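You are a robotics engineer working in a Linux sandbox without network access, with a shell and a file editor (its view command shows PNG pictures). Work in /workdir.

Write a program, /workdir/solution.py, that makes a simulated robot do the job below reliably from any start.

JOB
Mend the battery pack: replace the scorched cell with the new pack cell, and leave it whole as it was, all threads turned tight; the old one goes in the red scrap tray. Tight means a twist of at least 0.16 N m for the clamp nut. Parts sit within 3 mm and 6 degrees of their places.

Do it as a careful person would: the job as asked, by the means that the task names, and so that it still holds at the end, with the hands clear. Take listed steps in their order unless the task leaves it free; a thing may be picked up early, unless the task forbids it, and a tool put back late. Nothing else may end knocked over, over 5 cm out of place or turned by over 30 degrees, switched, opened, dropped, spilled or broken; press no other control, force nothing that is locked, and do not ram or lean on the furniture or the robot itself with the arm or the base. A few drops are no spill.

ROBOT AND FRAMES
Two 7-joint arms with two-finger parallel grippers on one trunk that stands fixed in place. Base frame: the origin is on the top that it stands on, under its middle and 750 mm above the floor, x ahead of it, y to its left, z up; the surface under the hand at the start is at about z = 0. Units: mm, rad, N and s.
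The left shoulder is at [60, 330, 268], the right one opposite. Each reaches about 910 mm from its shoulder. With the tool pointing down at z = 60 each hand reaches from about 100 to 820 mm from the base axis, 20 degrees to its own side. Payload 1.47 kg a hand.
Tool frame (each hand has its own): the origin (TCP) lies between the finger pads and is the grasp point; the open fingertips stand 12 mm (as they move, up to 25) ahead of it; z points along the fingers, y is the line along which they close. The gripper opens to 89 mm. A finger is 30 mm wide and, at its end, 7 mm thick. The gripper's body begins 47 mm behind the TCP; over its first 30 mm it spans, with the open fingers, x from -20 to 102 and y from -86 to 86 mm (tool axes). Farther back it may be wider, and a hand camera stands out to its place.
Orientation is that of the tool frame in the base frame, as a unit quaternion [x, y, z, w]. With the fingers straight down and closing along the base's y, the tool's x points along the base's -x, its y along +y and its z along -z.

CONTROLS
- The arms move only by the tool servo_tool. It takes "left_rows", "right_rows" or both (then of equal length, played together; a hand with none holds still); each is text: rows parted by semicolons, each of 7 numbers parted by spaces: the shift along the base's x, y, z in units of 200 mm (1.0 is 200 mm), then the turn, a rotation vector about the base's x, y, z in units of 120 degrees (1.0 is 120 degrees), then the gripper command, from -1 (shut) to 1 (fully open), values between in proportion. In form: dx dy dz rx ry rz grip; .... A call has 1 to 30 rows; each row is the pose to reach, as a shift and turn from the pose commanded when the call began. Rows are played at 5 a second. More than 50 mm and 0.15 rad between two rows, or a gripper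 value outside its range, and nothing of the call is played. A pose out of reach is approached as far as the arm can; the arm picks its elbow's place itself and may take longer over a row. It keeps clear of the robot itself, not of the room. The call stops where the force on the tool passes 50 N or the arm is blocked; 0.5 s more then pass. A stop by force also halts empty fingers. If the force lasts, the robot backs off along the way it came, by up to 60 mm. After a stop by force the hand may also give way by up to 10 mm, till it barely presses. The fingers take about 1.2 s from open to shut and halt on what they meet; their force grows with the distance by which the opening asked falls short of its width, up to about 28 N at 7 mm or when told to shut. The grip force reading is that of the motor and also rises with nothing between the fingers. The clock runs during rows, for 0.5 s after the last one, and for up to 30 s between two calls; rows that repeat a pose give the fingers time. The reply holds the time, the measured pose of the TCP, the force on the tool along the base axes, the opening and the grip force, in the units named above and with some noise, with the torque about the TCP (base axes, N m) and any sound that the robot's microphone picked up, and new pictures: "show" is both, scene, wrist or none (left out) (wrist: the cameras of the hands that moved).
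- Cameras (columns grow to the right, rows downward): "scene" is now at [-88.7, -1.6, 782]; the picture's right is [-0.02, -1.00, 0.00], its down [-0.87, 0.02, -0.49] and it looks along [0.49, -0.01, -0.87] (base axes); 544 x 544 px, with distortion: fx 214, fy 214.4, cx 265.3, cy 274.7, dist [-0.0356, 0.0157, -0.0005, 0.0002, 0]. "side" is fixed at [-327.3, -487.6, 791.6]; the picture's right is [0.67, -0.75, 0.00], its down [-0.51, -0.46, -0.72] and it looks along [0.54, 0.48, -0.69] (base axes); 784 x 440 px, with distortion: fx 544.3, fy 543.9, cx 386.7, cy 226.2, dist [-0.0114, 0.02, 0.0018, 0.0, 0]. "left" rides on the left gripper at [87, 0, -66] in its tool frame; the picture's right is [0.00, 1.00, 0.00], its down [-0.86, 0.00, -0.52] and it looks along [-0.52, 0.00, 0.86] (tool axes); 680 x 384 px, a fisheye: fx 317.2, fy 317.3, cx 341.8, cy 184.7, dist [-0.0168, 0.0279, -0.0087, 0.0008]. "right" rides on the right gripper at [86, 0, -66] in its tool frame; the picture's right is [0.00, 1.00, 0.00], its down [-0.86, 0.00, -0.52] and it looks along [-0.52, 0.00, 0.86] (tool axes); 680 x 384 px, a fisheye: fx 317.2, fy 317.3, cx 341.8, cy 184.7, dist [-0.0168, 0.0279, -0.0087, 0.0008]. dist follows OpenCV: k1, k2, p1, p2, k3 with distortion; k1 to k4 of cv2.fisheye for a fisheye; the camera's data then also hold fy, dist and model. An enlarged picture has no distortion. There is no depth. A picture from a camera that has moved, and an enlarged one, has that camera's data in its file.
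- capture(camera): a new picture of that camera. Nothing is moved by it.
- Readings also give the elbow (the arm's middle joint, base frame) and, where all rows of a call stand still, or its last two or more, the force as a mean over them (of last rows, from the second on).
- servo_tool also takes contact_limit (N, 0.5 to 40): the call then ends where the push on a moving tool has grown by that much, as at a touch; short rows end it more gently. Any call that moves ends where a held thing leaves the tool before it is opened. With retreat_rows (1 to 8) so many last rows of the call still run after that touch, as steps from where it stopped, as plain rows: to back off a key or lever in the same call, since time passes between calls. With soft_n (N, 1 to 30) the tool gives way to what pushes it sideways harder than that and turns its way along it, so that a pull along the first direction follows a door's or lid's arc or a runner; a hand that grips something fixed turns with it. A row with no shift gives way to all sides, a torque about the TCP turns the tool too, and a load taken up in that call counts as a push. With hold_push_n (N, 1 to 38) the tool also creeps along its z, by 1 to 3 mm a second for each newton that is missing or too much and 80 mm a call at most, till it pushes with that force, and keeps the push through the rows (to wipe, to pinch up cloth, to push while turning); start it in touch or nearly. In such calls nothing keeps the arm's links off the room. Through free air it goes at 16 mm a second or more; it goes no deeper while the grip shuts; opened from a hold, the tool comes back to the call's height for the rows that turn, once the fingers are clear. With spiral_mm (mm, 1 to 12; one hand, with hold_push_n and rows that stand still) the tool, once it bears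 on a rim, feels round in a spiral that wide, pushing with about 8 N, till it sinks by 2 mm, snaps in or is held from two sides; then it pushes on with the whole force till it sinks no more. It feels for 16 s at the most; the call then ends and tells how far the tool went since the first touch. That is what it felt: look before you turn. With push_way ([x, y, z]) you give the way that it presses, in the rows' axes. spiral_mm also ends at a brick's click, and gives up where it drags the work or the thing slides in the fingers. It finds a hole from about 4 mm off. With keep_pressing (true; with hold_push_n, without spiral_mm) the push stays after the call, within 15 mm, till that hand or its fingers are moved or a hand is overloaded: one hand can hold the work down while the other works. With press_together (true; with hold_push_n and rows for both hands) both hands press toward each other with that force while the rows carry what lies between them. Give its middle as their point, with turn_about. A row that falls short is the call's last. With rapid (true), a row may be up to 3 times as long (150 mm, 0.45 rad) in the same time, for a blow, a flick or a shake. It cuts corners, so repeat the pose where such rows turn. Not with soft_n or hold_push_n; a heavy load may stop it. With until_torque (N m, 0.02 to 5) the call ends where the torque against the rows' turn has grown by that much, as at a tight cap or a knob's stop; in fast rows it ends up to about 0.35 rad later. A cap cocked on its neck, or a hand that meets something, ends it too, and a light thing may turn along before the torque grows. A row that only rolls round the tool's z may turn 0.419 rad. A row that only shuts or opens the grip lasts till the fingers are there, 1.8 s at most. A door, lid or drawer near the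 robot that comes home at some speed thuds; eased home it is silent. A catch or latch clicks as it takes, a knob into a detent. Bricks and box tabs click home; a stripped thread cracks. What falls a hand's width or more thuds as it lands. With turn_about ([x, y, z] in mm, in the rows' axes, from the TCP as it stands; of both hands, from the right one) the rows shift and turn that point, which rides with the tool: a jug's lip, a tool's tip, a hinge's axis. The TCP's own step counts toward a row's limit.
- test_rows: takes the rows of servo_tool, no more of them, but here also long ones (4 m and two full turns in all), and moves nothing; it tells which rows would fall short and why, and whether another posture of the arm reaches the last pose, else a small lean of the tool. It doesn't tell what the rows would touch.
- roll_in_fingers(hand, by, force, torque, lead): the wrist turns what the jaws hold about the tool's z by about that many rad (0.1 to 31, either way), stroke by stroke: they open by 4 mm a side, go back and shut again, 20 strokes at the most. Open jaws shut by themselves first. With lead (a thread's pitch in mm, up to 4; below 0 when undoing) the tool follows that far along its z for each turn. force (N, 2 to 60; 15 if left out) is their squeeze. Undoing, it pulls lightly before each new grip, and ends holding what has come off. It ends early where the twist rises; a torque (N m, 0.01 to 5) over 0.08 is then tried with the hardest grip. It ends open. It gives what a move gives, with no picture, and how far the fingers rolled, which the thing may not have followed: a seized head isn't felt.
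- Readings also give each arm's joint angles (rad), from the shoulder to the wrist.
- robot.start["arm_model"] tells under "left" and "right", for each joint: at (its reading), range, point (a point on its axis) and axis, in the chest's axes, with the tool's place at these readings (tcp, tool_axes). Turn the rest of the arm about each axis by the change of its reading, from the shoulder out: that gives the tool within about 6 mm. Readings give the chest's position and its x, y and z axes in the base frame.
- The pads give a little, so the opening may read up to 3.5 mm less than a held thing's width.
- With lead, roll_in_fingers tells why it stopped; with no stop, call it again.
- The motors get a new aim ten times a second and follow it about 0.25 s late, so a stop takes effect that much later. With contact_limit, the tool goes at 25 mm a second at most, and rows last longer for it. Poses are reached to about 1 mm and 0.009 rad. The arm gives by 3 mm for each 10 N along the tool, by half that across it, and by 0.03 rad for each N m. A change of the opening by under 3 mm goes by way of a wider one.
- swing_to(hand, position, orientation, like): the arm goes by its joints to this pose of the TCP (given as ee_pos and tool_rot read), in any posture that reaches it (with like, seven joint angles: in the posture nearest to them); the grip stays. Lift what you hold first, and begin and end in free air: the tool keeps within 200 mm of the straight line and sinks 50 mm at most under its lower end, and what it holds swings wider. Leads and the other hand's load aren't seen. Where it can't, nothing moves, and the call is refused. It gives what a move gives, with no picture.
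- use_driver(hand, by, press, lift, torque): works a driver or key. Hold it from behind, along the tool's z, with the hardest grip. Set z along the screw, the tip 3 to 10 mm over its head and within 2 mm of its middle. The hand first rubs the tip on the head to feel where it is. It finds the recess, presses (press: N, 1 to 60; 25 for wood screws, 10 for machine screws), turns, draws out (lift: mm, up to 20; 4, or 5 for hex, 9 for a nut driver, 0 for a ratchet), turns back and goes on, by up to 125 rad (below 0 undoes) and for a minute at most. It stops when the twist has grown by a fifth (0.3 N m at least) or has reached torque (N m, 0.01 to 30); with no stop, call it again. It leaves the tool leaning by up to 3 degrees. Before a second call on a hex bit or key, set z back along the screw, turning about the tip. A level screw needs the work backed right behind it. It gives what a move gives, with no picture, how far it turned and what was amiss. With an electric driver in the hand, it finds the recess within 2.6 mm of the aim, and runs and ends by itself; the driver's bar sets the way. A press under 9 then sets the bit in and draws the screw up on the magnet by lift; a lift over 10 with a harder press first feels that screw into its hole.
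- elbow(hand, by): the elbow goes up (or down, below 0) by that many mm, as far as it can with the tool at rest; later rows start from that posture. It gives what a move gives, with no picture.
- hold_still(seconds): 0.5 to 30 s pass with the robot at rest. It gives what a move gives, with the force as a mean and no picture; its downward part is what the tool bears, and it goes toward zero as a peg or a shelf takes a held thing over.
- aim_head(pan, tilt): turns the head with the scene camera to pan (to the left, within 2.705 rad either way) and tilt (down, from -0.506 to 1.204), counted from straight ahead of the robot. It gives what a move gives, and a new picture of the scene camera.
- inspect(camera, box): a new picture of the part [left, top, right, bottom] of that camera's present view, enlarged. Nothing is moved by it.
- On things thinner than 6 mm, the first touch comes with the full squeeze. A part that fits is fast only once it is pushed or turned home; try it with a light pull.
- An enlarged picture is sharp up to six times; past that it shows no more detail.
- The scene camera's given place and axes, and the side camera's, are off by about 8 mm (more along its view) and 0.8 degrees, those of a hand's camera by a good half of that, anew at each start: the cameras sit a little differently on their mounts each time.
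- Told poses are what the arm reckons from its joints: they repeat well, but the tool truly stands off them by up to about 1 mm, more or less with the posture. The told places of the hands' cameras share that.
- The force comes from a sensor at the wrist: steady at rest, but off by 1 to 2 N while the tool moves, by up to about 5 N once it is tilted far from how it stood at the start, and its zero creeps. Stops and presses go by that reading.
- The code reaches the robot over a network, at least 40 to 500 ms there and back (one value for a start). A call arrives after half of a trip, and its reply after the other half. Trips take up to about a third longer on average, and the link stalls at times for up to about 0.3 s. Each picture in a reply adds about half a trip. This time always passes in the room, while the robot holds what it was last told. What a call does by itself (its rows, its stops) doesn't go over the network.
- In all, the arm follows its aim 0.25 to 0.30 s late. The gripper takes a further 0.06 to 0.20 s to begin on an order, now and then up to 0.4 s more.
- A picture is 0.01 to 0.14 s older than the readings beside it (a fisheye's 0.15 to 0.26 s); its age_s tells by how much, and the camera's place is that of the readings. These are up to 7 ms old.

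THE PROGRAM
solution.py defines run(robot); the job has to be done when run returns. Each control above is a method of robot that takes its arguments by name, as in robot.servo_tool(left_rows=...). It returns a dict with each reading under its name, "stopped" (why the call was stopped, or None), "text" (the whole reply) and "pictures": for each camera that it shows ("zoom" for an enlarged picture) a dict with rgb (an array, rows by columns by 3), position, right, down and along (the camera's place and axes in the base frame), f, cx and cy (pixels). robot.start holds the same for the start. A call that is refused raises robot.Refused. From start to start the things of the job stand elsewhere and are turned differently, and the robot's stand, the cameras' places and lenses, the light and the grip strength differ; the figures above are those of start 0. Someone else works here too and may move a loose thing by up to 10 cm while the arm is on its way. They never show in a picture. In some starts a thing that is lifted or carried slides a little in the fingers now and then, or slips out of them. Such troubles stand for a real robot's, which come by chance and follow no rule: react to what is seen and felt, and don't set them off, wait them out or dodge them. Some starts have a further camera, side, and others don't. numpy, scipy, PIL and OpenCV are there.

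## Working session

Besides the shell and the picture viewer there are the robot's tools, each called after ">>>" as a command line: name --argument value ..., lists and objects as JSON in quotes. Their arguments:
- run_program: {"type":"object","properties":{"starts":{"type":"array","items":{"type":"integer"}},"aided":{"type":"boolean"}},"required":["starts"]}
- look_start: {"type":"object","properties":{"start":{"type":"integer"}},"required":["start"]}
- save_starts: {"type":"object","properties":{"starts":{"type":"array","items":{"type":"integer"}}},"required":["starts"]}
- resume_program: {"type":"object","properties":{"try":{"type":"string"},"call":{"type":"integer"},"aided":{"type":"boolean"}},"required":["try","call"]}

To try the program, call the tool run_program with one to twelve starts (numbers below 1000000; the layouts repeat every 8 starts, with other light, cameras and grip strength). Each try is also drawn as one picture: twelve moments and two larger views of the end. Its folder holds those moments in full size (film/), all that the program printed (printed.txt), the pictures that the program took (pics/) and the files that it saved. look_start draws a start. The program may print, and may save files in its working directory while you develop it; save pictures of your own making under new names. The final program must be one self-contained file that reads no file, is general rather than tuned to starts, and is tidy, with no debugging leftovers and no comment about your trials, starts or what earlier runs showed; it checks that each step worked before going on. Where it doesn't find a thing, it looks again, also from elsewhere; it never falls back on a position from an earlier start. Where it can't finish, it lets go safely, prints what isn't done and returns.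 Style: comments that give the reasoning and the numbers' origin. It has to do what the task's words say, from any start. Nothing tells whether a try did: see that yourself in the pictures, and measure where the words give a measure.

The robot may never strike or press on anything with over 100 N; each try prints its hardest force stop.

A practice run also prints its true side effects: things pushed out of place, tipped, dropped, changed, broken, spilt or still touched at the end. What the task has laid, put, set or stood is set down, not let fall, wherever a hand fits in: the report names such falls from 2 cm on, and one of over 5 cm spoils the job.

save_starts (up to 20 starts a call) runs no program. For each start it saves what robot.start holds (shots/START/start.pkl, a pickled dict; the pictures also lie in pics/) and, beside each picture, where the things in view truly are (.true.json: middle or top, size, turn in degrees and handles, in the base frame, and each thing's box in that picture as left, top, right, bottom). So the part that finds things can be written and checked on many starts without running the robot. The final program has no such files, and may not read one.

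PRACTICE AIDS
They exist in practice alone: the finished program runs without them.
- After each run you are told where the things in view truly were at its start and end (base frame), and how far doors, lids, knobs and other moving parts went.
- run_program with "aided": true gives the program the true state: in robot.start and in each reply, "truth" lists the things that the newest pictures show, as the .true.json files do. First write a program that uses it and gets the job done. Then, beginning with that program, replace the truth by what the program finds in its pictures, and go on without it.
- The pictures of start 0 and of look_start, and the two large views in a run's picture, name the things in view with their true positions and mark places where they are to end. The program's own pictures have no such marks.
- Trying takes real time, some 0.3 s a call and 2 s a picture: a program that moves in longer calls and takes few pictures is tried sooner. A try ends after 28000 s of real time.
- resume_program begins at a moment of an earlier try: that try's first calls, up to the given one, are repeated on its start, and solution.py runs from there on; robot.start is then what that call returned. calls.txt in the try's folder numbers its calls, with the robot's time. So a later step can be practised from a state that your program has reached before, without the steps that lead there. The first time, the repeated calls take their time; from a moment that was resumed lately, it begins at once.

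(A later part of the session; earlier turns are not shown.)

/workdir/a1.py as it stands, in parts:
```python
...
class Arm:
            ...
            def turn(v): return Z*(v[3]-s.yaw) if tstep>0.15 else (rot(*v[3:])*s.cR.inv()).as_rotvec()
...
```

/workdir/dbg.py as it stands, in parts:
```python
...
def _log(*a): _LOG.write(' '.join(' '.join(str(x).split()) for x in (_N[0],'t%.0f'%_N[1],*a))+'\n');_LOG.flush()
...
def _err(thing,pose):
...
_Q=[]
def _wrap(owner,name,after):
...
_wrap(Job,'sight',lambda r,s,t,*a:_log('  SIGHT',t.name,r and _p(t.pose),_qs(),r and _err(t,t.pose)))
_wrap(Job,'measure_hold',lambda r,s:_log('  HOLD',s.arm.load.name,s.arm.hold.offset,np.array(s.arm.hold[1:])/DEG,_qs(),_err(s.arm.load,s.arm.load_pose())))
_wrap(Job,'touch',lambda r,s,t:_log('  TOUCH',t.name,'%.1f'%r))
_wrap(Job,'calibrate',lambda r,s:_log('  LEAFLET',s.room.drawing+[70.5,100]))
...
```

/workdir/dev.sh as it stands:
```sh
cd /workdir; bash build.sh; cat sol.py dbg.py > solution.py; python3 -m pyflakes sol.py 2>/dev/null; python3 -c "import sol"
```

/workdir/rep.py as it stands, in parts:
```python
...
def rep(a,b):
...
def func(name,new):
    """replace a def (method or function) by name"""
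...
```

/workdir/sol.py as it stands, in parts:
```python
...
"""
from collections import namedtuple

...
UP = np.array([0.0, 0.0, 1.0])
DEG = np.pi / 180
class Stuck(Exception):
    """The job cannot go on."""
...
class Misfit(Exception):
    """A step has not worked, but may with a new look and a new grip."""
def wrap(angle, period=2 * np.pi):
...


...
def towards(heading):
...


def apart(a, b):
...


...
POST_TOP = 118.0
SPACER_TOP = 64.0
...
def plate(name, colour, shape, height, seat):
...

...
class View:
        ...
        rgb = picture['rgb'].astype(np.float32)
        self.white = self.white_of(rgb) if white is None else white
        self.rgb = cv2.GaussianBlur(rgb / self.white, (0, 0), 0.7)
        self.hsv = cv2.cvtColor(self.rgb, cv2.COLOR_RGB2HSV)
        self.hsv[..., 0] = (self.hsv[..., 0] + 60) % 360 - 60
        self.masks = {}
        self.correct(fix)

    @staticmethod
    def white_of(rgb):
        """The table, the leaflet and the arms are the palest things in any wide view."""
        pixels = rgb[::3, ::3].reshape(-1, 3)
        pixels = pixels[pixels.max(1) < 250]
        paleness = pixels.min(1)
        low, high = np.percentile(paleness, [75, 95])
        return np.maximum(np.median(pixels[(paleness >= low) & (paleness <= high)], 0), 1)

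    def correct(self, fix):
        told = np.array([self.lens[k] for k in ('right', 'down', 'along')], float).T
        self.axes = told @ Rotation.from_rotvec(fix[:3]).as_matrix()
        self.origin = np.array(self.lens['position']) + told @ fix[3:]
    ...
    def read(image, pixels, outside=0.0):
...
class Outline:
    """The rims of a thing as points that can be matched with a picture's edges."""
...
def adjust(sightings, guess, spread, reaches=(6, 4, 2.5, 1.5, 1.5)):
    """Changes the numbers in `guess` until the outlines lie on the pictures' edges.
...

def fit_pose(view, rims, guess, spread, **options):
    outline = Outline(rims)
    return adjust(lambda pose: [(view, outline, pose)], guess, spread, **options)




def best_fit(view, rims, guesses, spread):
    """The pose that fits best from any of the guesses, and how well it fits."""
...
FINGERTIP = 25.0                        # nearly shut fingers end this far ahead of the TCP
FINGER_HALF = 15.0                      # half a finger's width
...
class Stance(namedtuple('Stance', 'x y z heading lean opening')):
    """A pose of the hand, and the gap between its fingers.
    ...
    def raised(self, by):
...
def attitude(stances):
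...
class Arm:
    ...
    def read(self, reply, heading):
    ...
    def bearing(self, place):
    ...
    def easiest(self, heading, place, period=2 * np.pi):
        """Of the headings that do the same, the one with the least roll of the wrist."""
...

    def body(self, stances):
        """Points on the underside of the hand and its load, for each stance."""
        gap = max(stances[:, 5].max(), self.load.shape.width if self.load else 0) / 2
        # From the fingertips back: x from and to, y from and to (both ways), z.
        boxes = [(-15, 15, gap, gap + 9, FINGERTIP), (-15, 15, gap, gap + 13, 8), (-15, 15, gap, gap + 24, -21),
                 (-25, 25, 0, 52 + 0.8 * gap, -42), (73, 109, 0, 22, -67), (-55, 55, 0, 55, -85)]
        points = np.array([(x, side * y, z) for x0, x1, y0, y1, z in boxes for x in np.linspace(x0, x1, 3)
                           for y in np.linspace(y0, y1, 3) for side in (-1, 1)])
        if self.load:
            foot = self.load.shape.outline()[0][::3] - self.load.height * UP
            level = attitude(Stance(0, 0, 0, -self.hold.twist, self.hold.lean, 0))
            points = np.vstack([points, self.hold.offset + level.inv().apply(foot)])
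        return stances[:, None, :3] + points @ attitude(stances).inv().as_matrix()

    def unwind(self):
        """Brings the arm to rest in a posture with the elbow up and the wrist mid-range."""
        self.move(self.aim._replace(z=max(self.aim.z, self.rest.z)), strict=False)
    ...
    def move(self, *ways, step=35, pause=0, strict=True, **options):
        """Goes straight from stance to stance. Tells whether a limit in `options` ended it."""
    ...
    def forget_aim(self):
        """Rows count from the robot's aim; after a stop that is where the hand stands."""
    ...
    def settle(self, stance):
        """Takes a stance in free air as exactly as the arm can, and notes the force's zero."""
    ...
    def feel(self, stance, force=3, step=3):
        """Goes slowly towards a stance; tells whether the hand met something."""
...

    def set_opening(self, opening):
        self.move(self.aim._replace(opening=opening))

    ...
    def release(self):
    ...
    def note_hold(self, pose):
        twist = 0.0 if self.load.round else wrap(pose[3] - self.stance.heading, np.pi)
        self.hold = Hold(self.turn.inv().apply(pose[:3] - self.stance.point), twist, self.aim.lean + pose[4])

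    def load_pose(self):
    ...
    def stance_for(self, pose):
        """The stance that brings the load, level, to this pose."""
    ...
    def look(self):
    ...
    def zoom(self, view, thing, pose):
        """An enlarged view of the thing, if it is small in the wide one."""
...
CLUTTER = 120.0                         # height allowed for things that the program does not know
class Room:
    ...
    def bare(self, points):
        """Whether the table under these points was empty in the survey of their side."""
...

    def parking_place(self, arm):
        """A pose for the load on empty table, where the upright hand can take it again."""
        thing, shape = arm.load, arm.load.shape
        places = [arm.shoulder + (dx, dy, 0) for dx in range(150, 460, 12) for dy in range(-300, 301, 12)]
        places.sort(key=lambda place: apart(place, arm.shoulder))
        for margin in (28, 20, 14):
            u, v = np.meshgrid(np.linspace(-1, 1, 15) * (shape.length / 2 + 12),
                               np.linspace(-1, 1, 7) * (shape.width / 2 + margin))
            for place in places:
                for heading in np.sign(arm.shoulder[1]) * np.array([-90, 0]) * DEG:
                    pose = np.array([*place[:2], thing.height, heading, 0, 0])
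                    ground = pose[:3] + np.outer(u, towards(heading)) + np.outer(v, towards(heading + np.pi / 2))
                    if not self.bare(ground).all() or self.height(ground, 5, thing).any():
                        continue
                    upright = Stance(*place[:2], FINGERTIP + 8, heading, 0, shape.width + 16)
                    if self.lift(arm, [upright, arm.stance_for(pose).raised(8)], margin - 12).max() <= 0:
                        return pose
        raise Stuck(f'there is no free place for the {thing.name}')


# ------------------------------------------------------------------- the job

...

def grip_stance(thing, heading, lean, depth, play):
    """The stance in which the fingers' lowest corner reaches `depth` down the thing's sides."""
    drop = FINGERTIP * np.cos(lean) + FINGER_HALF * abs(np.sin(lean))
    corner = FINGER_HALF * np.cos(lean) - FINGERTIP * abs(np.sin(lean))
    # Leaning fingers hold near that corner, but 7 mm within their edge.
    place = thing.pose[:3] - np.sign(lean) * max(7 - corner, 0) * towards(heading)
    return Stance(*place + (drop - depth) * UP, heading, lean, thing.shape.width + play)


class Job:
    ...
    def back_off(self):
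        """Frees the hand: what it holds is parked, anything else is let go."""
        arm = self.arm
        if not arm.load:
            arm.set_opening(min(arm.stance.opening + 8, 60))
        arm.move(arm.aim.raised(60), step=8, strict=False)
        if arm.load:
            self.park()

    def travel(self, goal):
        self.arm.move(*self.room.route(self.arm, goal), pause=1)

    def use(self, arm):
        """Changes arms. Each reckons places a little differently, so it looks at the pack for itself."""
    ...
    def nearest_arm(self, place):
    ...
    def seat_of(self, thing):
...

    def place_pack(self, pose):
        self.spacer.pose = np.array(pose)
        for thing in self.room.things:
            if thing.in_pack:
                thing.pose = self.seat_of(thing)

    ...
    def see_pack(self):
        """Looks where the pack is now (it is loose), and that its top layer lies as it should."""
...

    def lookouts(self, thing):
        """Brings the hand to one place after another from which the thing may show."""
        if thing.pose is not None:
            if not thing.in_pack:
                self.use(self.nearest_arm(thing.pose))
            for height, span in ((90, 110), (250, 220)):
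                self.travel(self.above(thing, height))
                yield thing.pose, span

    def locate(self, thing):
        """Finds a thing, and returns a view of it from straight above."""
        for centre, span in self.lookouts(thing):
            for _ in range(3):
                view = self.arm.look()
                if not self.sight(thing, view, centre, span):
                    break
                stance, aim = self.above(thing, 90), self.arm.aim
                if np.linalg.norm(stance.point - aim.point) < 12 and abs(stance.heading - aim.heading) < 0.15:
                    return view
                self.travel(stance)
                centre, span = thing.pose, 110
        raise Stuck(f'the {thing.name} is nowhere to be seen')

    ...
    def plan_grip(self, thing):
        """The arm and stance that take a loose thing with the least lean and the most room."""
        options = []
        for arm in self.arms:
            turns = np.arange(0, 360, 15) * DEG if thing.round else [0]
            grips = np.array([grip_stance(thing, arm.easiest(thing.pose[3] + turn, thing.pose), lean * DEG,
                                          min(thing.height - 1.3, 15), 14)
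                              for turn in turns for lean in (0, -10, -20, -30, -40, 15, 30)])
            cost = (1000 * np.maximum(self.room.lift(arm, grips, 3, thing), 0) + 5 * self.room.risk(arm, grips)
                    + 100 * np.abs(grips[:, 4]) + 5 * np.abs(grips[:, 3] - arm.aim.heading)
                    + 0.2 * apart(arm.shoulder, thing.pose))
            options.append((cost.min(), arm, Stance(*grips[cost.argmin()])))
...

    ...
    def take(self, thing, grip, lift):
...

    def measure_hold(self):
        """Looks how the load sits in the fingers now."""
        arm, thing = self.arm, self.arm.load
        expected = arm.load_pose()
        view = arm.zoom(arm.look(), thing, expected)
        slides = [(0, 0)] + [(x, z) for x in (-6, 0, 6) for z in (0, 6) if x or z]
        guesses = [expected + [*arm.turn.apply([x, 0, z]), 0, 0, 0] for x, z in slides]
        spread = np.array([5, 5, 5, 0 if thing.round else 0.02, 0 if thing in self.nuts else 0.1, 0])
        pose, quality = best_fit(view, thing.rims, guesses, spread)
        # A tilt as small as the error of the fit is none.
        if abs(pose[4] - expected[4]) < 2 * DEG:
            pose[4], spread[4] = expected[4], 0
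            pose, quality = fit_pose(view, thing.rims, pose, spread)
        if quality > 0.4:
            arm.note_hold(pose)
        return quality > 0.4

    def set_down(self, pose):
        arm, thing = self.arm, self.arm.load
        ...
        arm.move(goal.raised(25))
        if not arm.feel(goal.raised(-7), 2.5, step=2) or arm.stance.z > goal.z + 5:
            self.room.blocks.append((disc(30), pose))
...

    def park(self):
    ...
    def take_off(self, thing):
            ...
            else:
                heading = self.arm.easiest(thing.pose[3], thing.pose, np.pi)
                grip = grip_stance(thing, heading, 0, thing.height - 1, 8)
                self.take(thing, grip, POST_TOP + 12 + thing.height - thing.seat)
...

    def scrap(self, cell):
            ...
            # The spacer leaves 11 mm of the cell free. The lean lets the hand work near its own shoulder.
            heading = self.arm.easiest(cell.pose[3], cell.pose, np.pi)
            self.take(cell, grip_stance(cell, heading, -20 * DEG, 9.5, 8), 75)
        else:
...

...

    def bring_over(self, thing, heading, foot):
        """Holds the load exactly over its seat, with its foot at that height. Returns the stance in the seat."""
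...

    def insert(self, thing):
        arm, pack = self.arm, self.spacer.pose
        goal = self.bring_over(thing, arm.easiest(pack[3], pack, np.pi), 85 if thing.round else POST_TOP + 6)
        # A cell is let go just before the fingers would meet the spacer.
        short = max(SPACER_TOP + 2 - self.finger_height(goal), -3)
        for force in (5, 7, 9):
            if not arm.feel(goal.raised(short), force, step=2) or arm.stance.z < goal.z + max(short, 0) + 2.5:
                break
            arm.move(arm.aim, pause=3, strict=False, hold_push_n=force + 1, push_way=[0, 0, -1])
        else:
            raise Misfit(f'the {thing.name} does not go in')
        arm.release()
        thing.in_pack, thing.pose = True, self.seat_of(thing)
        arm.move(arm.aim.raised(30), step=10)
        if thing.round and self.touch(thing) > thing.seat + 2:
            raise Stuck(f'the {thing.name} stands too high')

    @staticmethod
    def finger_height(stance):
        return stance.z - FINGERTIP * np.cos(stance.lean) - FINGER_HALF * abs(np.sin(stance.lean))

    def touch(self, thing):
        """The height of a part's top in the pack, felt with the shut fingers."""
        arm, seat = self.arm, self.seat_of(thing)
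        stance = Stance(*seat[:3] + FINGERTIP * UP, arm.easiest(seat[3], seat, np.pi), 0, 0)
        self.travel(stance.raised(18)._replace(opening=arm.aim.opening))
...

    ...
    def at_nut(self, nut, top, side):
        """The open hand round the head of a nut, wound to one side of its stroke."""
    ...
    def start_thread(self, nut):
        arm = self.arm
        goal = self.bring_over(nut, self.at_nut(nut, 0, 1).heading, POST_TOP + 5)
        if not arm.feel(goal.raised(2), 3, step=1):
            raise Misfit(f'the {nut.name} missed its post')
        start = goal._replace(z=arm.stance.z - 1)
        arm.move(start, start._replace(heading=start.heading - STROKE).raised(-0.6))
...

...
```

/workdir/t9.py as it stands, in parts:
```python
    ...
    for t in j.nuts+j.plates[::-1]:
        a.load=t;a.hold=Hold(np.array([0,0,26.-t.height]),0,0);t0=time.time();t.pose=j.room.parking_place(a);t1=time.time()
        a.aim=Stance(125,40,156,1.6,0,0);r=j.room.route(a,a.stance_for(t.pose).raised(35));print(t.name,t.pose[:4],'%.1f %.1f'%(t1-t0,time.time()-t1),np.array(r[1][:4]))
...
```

View /workdir/m.png

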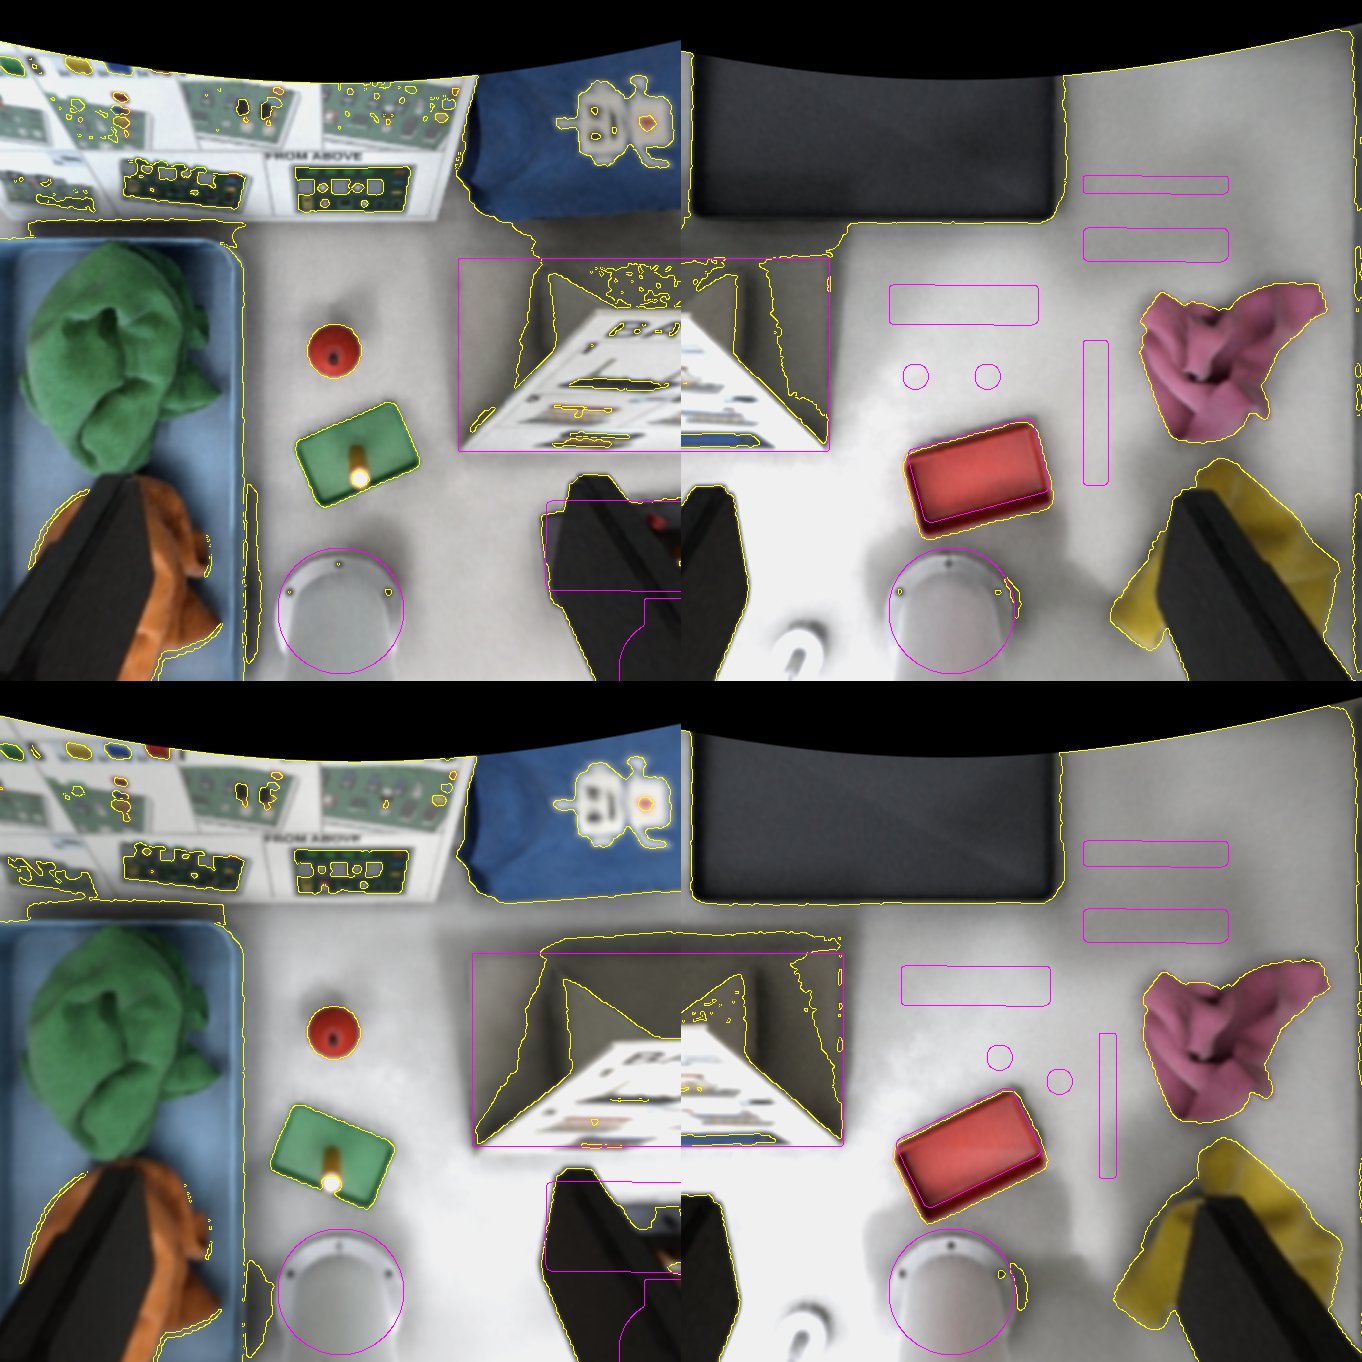

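```bash
cd /workdir && cat > e1.py <<'E'
from rep import *
rep('''def fit_pose(view, rims, guess, spread, **options):
    outline = Outline(rims)
    return adjust(lambda pose: [(view, outline, pose)], guess, spread, **options)



''','''def fit_pose(view, rims, guess, spread, **options):
    outline = Outline(rims)
    return adjust(lambda pose: [(view, outline, pose)], guess, spread, **options)

''')
func('body','''
    def body(self, stances):
        """Points on the underside of the hand, and of its load unless it is open, for each stance."""
        load = None if stances[:, 5].all() else self.load
        gap = (load.shape.width if load else stances[:, 5].max()) / 2
        # From the fingertips back: x from and to, y from and to (both ways), z.
        boxes = [(-15, 15, gap, gap + 9, FINGERTIP), (-15, 15, gap, gap + 13, 8), (-15, 15, gap, gap + 24, -21),
                 (-25, 25, 0, 52 + 0.8 * gap, -42), (73, 109, 0, 22, -67), (-55, 55, 0, 55, -85)]
        points = np.array([(x, side * y, z) for x0, x1, y0, y1, z in boxes for x in np.linspace(x0, x1, 3)
                           for y in np.linspace(y0, y1, 3) for side in (-1, 1)])
        if load:
            foot = load.shape.outline()[0][::3] - load.height * UP
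            level = attitude(Stance(0, 0, 0, -self.hold.twist, self.hold.lean, 0))
            points = np.vstack([points, self.hold.offset + level.inv().apply(foot)])
        return stances[:, None, :3] + points @ attitude(stances).inv().as_matrix()
''')
rep('''    def set_opening(self''','''    def feel_round(self):
        """Seeks the way in for a load that bears on a rim, and pushes it on."""
        self.move(self.aim, pause=2, strict=False, hold_push_n=7, spiral_mm=4, push_way=[0, 0, -1])
        self.forget_aim()

    def set_opening(self''')
rep("wrap(pose[3] - self.stance.heading, np.pi)","wrap(pose[3] - self.stance.heading)")
func('risk','''
    def risk(self, stances):
        """How deep the camera, which stands out farthest, dips into where unknown things may be."""
        stances = np.array(stances, float)
        housing = np.array([(x, y, -67) for x in (75, 100, 125) for y in (-36, -18, 0, 18, 36)])
        points = stances[:, None, :3] + housing @ attitude(stances).inv().as_matrix()
        unknown = ~self.bare(points) & (self.height(points, 10) == 0)
        return (np.maximum(CLUTTER + 10 - points[..., 2], 0) * unknown).mean(1)
''')
func('parking_place','''
    def parking_place(self, arm):
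        """A pose for the load on empty table, where the upright hand can take it again."""
        thing, shape = arm.load, arm.load.shape
        places = [arm.shoulder + (dx, dy, 0) for dx in range(150, 500, 12) for dy in range(-360, 361, 12)]
        places.sort(key=lambda place: apart(place, arm.shoulder))
        headings = np.sign(arm.shoulder[1]) * np.array([-90, 0, 90]) * DEG
        for margin in (28, 20, 14):
            u, v = np.meshgrid(np.linspace(-1, 1, 15) * (shape.length / 2 + 12),
                               np.linspace(-1, 1, 7) * (shape.width / 2 + margin))
            for place, heading in itertools.product(places, headings):
                pose = np.array([*place[:2], thing.height, heading + arm.hold.twist, 0, 0])
                ground = pose[:3] + np.outer(u, towards(heading)) + np.outer(v, towards(heading + np.pi / 2))
                if not self.bare(ground).all() or self.height(ground, 5, thing).any():
                    continue
                stances = [arm.stance_for(pose).raised(8),
                           Stance(*place[:2], max(thing.height, 25) + 8, heading, 0, shape.width + 16)]
                if not self.risk(stances).any() and all(self.lift(arm, s, margin - 12) <= 0 for s in stances):
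                    return pose
        raise Stuck(f'there is no free place for the {thing.name}')
''')
rep("from collections import","import itertools\nfrom collections import")
rep("self.room.risk(arm, grips)","self.room.risk(grips)")
rep('''            turns = np.arange(0, 360, 15) * DEG if thing.round else [0]
''','''            # A plate is taken so that it goes back the same way round as it came off.
            turns = np.arange(0, 360, 15) * DEG if thing.round else [self.along_pack(arm) - self.spacer.pose[3]]
''')
rep('''    def place_pack(self''','''    def along_pack(self, arm):
        return arm.easiest(self.spacer.pose[3], self.spacer.pose, np.pi)

    def place_pack(self''')
func('above','''
    def above(self, thing, place, height):
        """The stance from which to look down on a thing: along it, if it is a plate."""
        arm = self.arm
        if thing.round or thing is self.tray or place is not thing.pose:
            headings = arm.aim.heading + np.arange(0, 360, 30) * DEG
        else:
            headings = place[3] + np.array([0, np.pi])
        headings = arm.easiest(headings, place)
        opening = 0 if arm.load else min(thing.shape.width + 20, 56)
        stances = [Stance(*place[:3] + height * UP, heading, 0, opening) for heading in headings]
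        lifts = np.maximum(self.room.lift(arm, stances, 12) + 8, 0)
        best = np.argmin(lifts + 10 * np.abs(headings - arm.aim.heading) + 8 * np.abs(headings - arm.bearing(place)))
        return stances[best].raised(lifts[best])
''')
func('lookouts','''
    def lookouts(self, thing):
        """Brings the hand to one place after another from which the thing may show."""
        last = thing.pose
        places = [np.array([x, side * y, 0]) for x, y in ((120, 130), (230, 330), (420, 330), (250, 520), (450, 540))
                  for side in (-1, 1)]
        places.sort(key=lambda place: apart(place, self.arm.aim if last is None else last))
        looks = [] if last is None else [(last, 90, 110), (last, 250, 220)]
        for place, height, span in looks + [(place, 330, 240) for place in places if not thing.in_pack]:
            if not thing.in_pack and not self.arm.load:
                self.use(self.nearest_arm(place))
            self.travel(self.above(thing, place, height))
            yield place, span
''')
rep("self.above(thing, 90), self","self.above(thing, thing.pose, 90), self")
func('measure_hold','''
    def measure_hold(self):
        """Looks how the load sits in the fingers now."""
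        arm, thing = self.arm, self.arm.load
        expected = arm.load_pose()
        view = arm.zoom(arm.look(), thing, expected)
        turning, tilting = 0 if thing.round else 0.01, 0 if thing in self.nuts else 0.1
        pose, quality = fit_pose(view, thing.rims, expected, (0.5, 0.5, 0, turning, 0, 0), reaches=(2.5, 1.5, 1.5))
        # Distance along the line of sight shows poorly, so a slide is believed only if it fits much better.
        slides = [expected + [*arm.turn.apply([x, 0, z]), 0, tilt * tilting, 0]
                  for x in (-6, 0, 6) for z in (0, 6) for tilt in (-2, 0, 2)]
        slid, better = best_fit(view, thing.rims, slides, (3, 3, 3, turning, tilting, 0))
        if 0.7 * better > quality:
            pose, quality = slid, better
        if quality > 0.35:
            arm.note_hold(pose)
        return quality > 0.35
''')
rep("goal.raised(-7), 2.5, step=2) or arm.stance.z > goal.z + 5","goal.raised(-12), 2.5, step=2) or arm.stance.z > goal.z + 8")
rep('''                heading = self.arm.easiest(thing.pose[3], thing.pose, np.pi)
                grip = grip_stance(thing, heading, 0, thing.height - 1, 8)''','''                grip = grip_stance(thing, self.along_pack(self.arm), 0, thing.height - 1, 8)''')
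rep('''            heading = self.arm.easiest(cell.pose[3], cell.pose, np.pi)
            self.take(cell, grip_stance(cell, heading, -20''','''            self.take(cell, grip_stance(cell, self.along_pack(self.arm), -20''')
func('bring_over','''
    def bring_over(self, thing, heading):
        """Holds the load exactly over its seat, just higher than the posts. Returns the stance in the seat."""
        arm, seat = self.arm, self.seat_of(thing)
        seat[3] = heading
        lift = POST_TOP + 6 + thing.height - thing.seat
        self.travel(arm.stance_for(seat).raised(lift + 10))
        if not self.measure_hold():
            raise Misfit(f'the {thing.name} does not show clearly in the fingers')
        arm.settle(arm.stance_for(seat).raised(lift))
        return arm.stance_for(seat)
''')
func('insert','''
    def insert(self, thing):
        arm = self.arm
        goal = self.bring_over(thing, self.along_pack(arm) if thing.round else self.spacer.pose[3])
        # The fingers meet the spacer some 4 mm before a cell is home; it sinks the rest by itself.
        home = max(goal.z, SPACER_TOP + finger_drop(goal.lean))
        for _ in range(4):
            if not arm.feel(arm.aim._replace(z=home - 5), 5, step=2):
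                raise Misfit(f'the {thing.name} has missed the pack')
            if arm.stance.z < home + 2.5:
                break
            arm.feel_round()
        else:
            raise Misfit(f'the {thing.name} does not go in')
        arm.release()
        thing.in_pack, thing.pose = True, self.seat_of(thing)
        arm.move(arm.aim.raised(30), step=10)
        if thing.round and self.touch(thing) > thing.seat + 2:
            raise Stuck(f'the {thing.name} stands too high')
''')
rep('''    @staticmethod
    def finger_height(stance):
        return stance.z - FINGERTIP * np.cos(stance.lean) - FINGER_HALF * abs(np.sin(stance.lean))

''','')
rep('''def grip_stance(''','''def finger_drop(lean):
    """From the TCP down to the fingers' lowest corner."""
    return FINGERTIP * np.cos(lean) + FINGER_HALF * abs(np.sin(lean))


def grip_stance(''')
rep('''    drop = FINGERTIP * np.cos(lean) + FINGER_HALF * abs(np.sin(lean))
    corner''','''    corner''')
rep("(drop - depth)","(finger_drop(lean) - depth)")
rep("arm.easiest(seat[3], seat, np.pi), 0, 0)","self.along_pack(arm), 0, 0)")
rep('''self.at_nut(nut, 0, 1).heading, POST_TOP + 5)
        if not arm.feel(goal.raised(2), 3, step=1):
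            raise Misfit(f'the {nut.name} missed its post')
''','''self.at_nut(nut, 0, 1).heading)
        # The nut slips some 3 mm over the post's plain tip before it meets the thread.
        for _ in range(2):
            if not arm.feel(arm.aim._replace(z=goal.z + 2), 3, step=1):
                raise Misfit(f'the {nut.name} has missed its post')
            if arm.load_pose()[2] - nut.height < POST_TOP - 1.5:
                break
            arm.feel_round()
        else:
            raise Misfit(f'the {nut.name} does not slip over its post')
''')
rep("start = goal._replace(z=arm.stance.z - 1)","start = goal._replace(x=arm.stance.x, y=arm.stance.y, z=arm.stance.z - 1)")
rep('''        if arm.load:
            self.park()

    def travel''','''        if arm.load:
            self.park()
            self.see_pack()

    def travel''')
s=open('dbg.py').read()
s=s.replace("_wrap(Job,'touch'","""_mh=Job.measure_hold
def _mh2(s):
    a=s.arm;p=a.load_pose();t=a.load;r=_mh(s);_log('  PRIOR',t.name,_err(t,p));return r
Job.measure_hold=_mh2
_wrap(Job,'touch'""").replace("_Q[-8:]","(_Q if len(_Q)<9 else _Q[:1]+[max(_Q[1:])]+_Q[-3:])")
open('dbg.py','w').write(s)
E
python3 e1.py && bash dev.sh && python3 t9.py; grep -h "touch\|start" runs/016_start*/printed.txt | grep -i nut | head -20
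```

```text
left nut [ 294. -366.   15.    0.] 0.3 0.1 [ 119.5  -103.    163.65    0.8 ]
right nut [ 294. -294.   15.    0.] 0.2 0.1 [ 179.5  -247.    201.67    0.8 ]
lid [ 366.   -330.     10.     -1.57] 0.2 0.1 [ 155.5  -205.    174.33    0.01]
protection board [ 426.   -534.      8.     -1.57] 0.5 0.1 [ 155.5  -127.    156.32    0.01]
pressure pad [ 258. -474.    8.    0.] 0.1 0.1 [ 221.5  -277.    159.58    0.8 ]
bus bar [ 486.   -534.      6.     -1.57] 0.6 0.1 [ 185.5  -187.    155.21    0.01]
left nut [ 270.   -438.     15.      1.57] 0.2 0.1 [ 197.5  -139.    156.09    1.59]
right nut [ 294.   -294.     15.     -1.57] 0.2 0.1 [  89.5  -127.    175.59    0.01]
lid [ 342.   -402.     10.      1.57] 0.2 0.2 [ 233.5  -301.    156.72    1.59]
protection board [ 426.   -534.      8.     -1.57] 0.5 0.1 [ 155.5  -187.    163.91    0.01]
pressure pad [ 498.   -534.      8.     -1.57] 0.6 0.1 [ 191.5  -247.    168.78    0.01]
bus bar [ 486. -654.    6.    0.] 0.7 0.1 [ 215.5  -307.    166.87    0.8 ]
```

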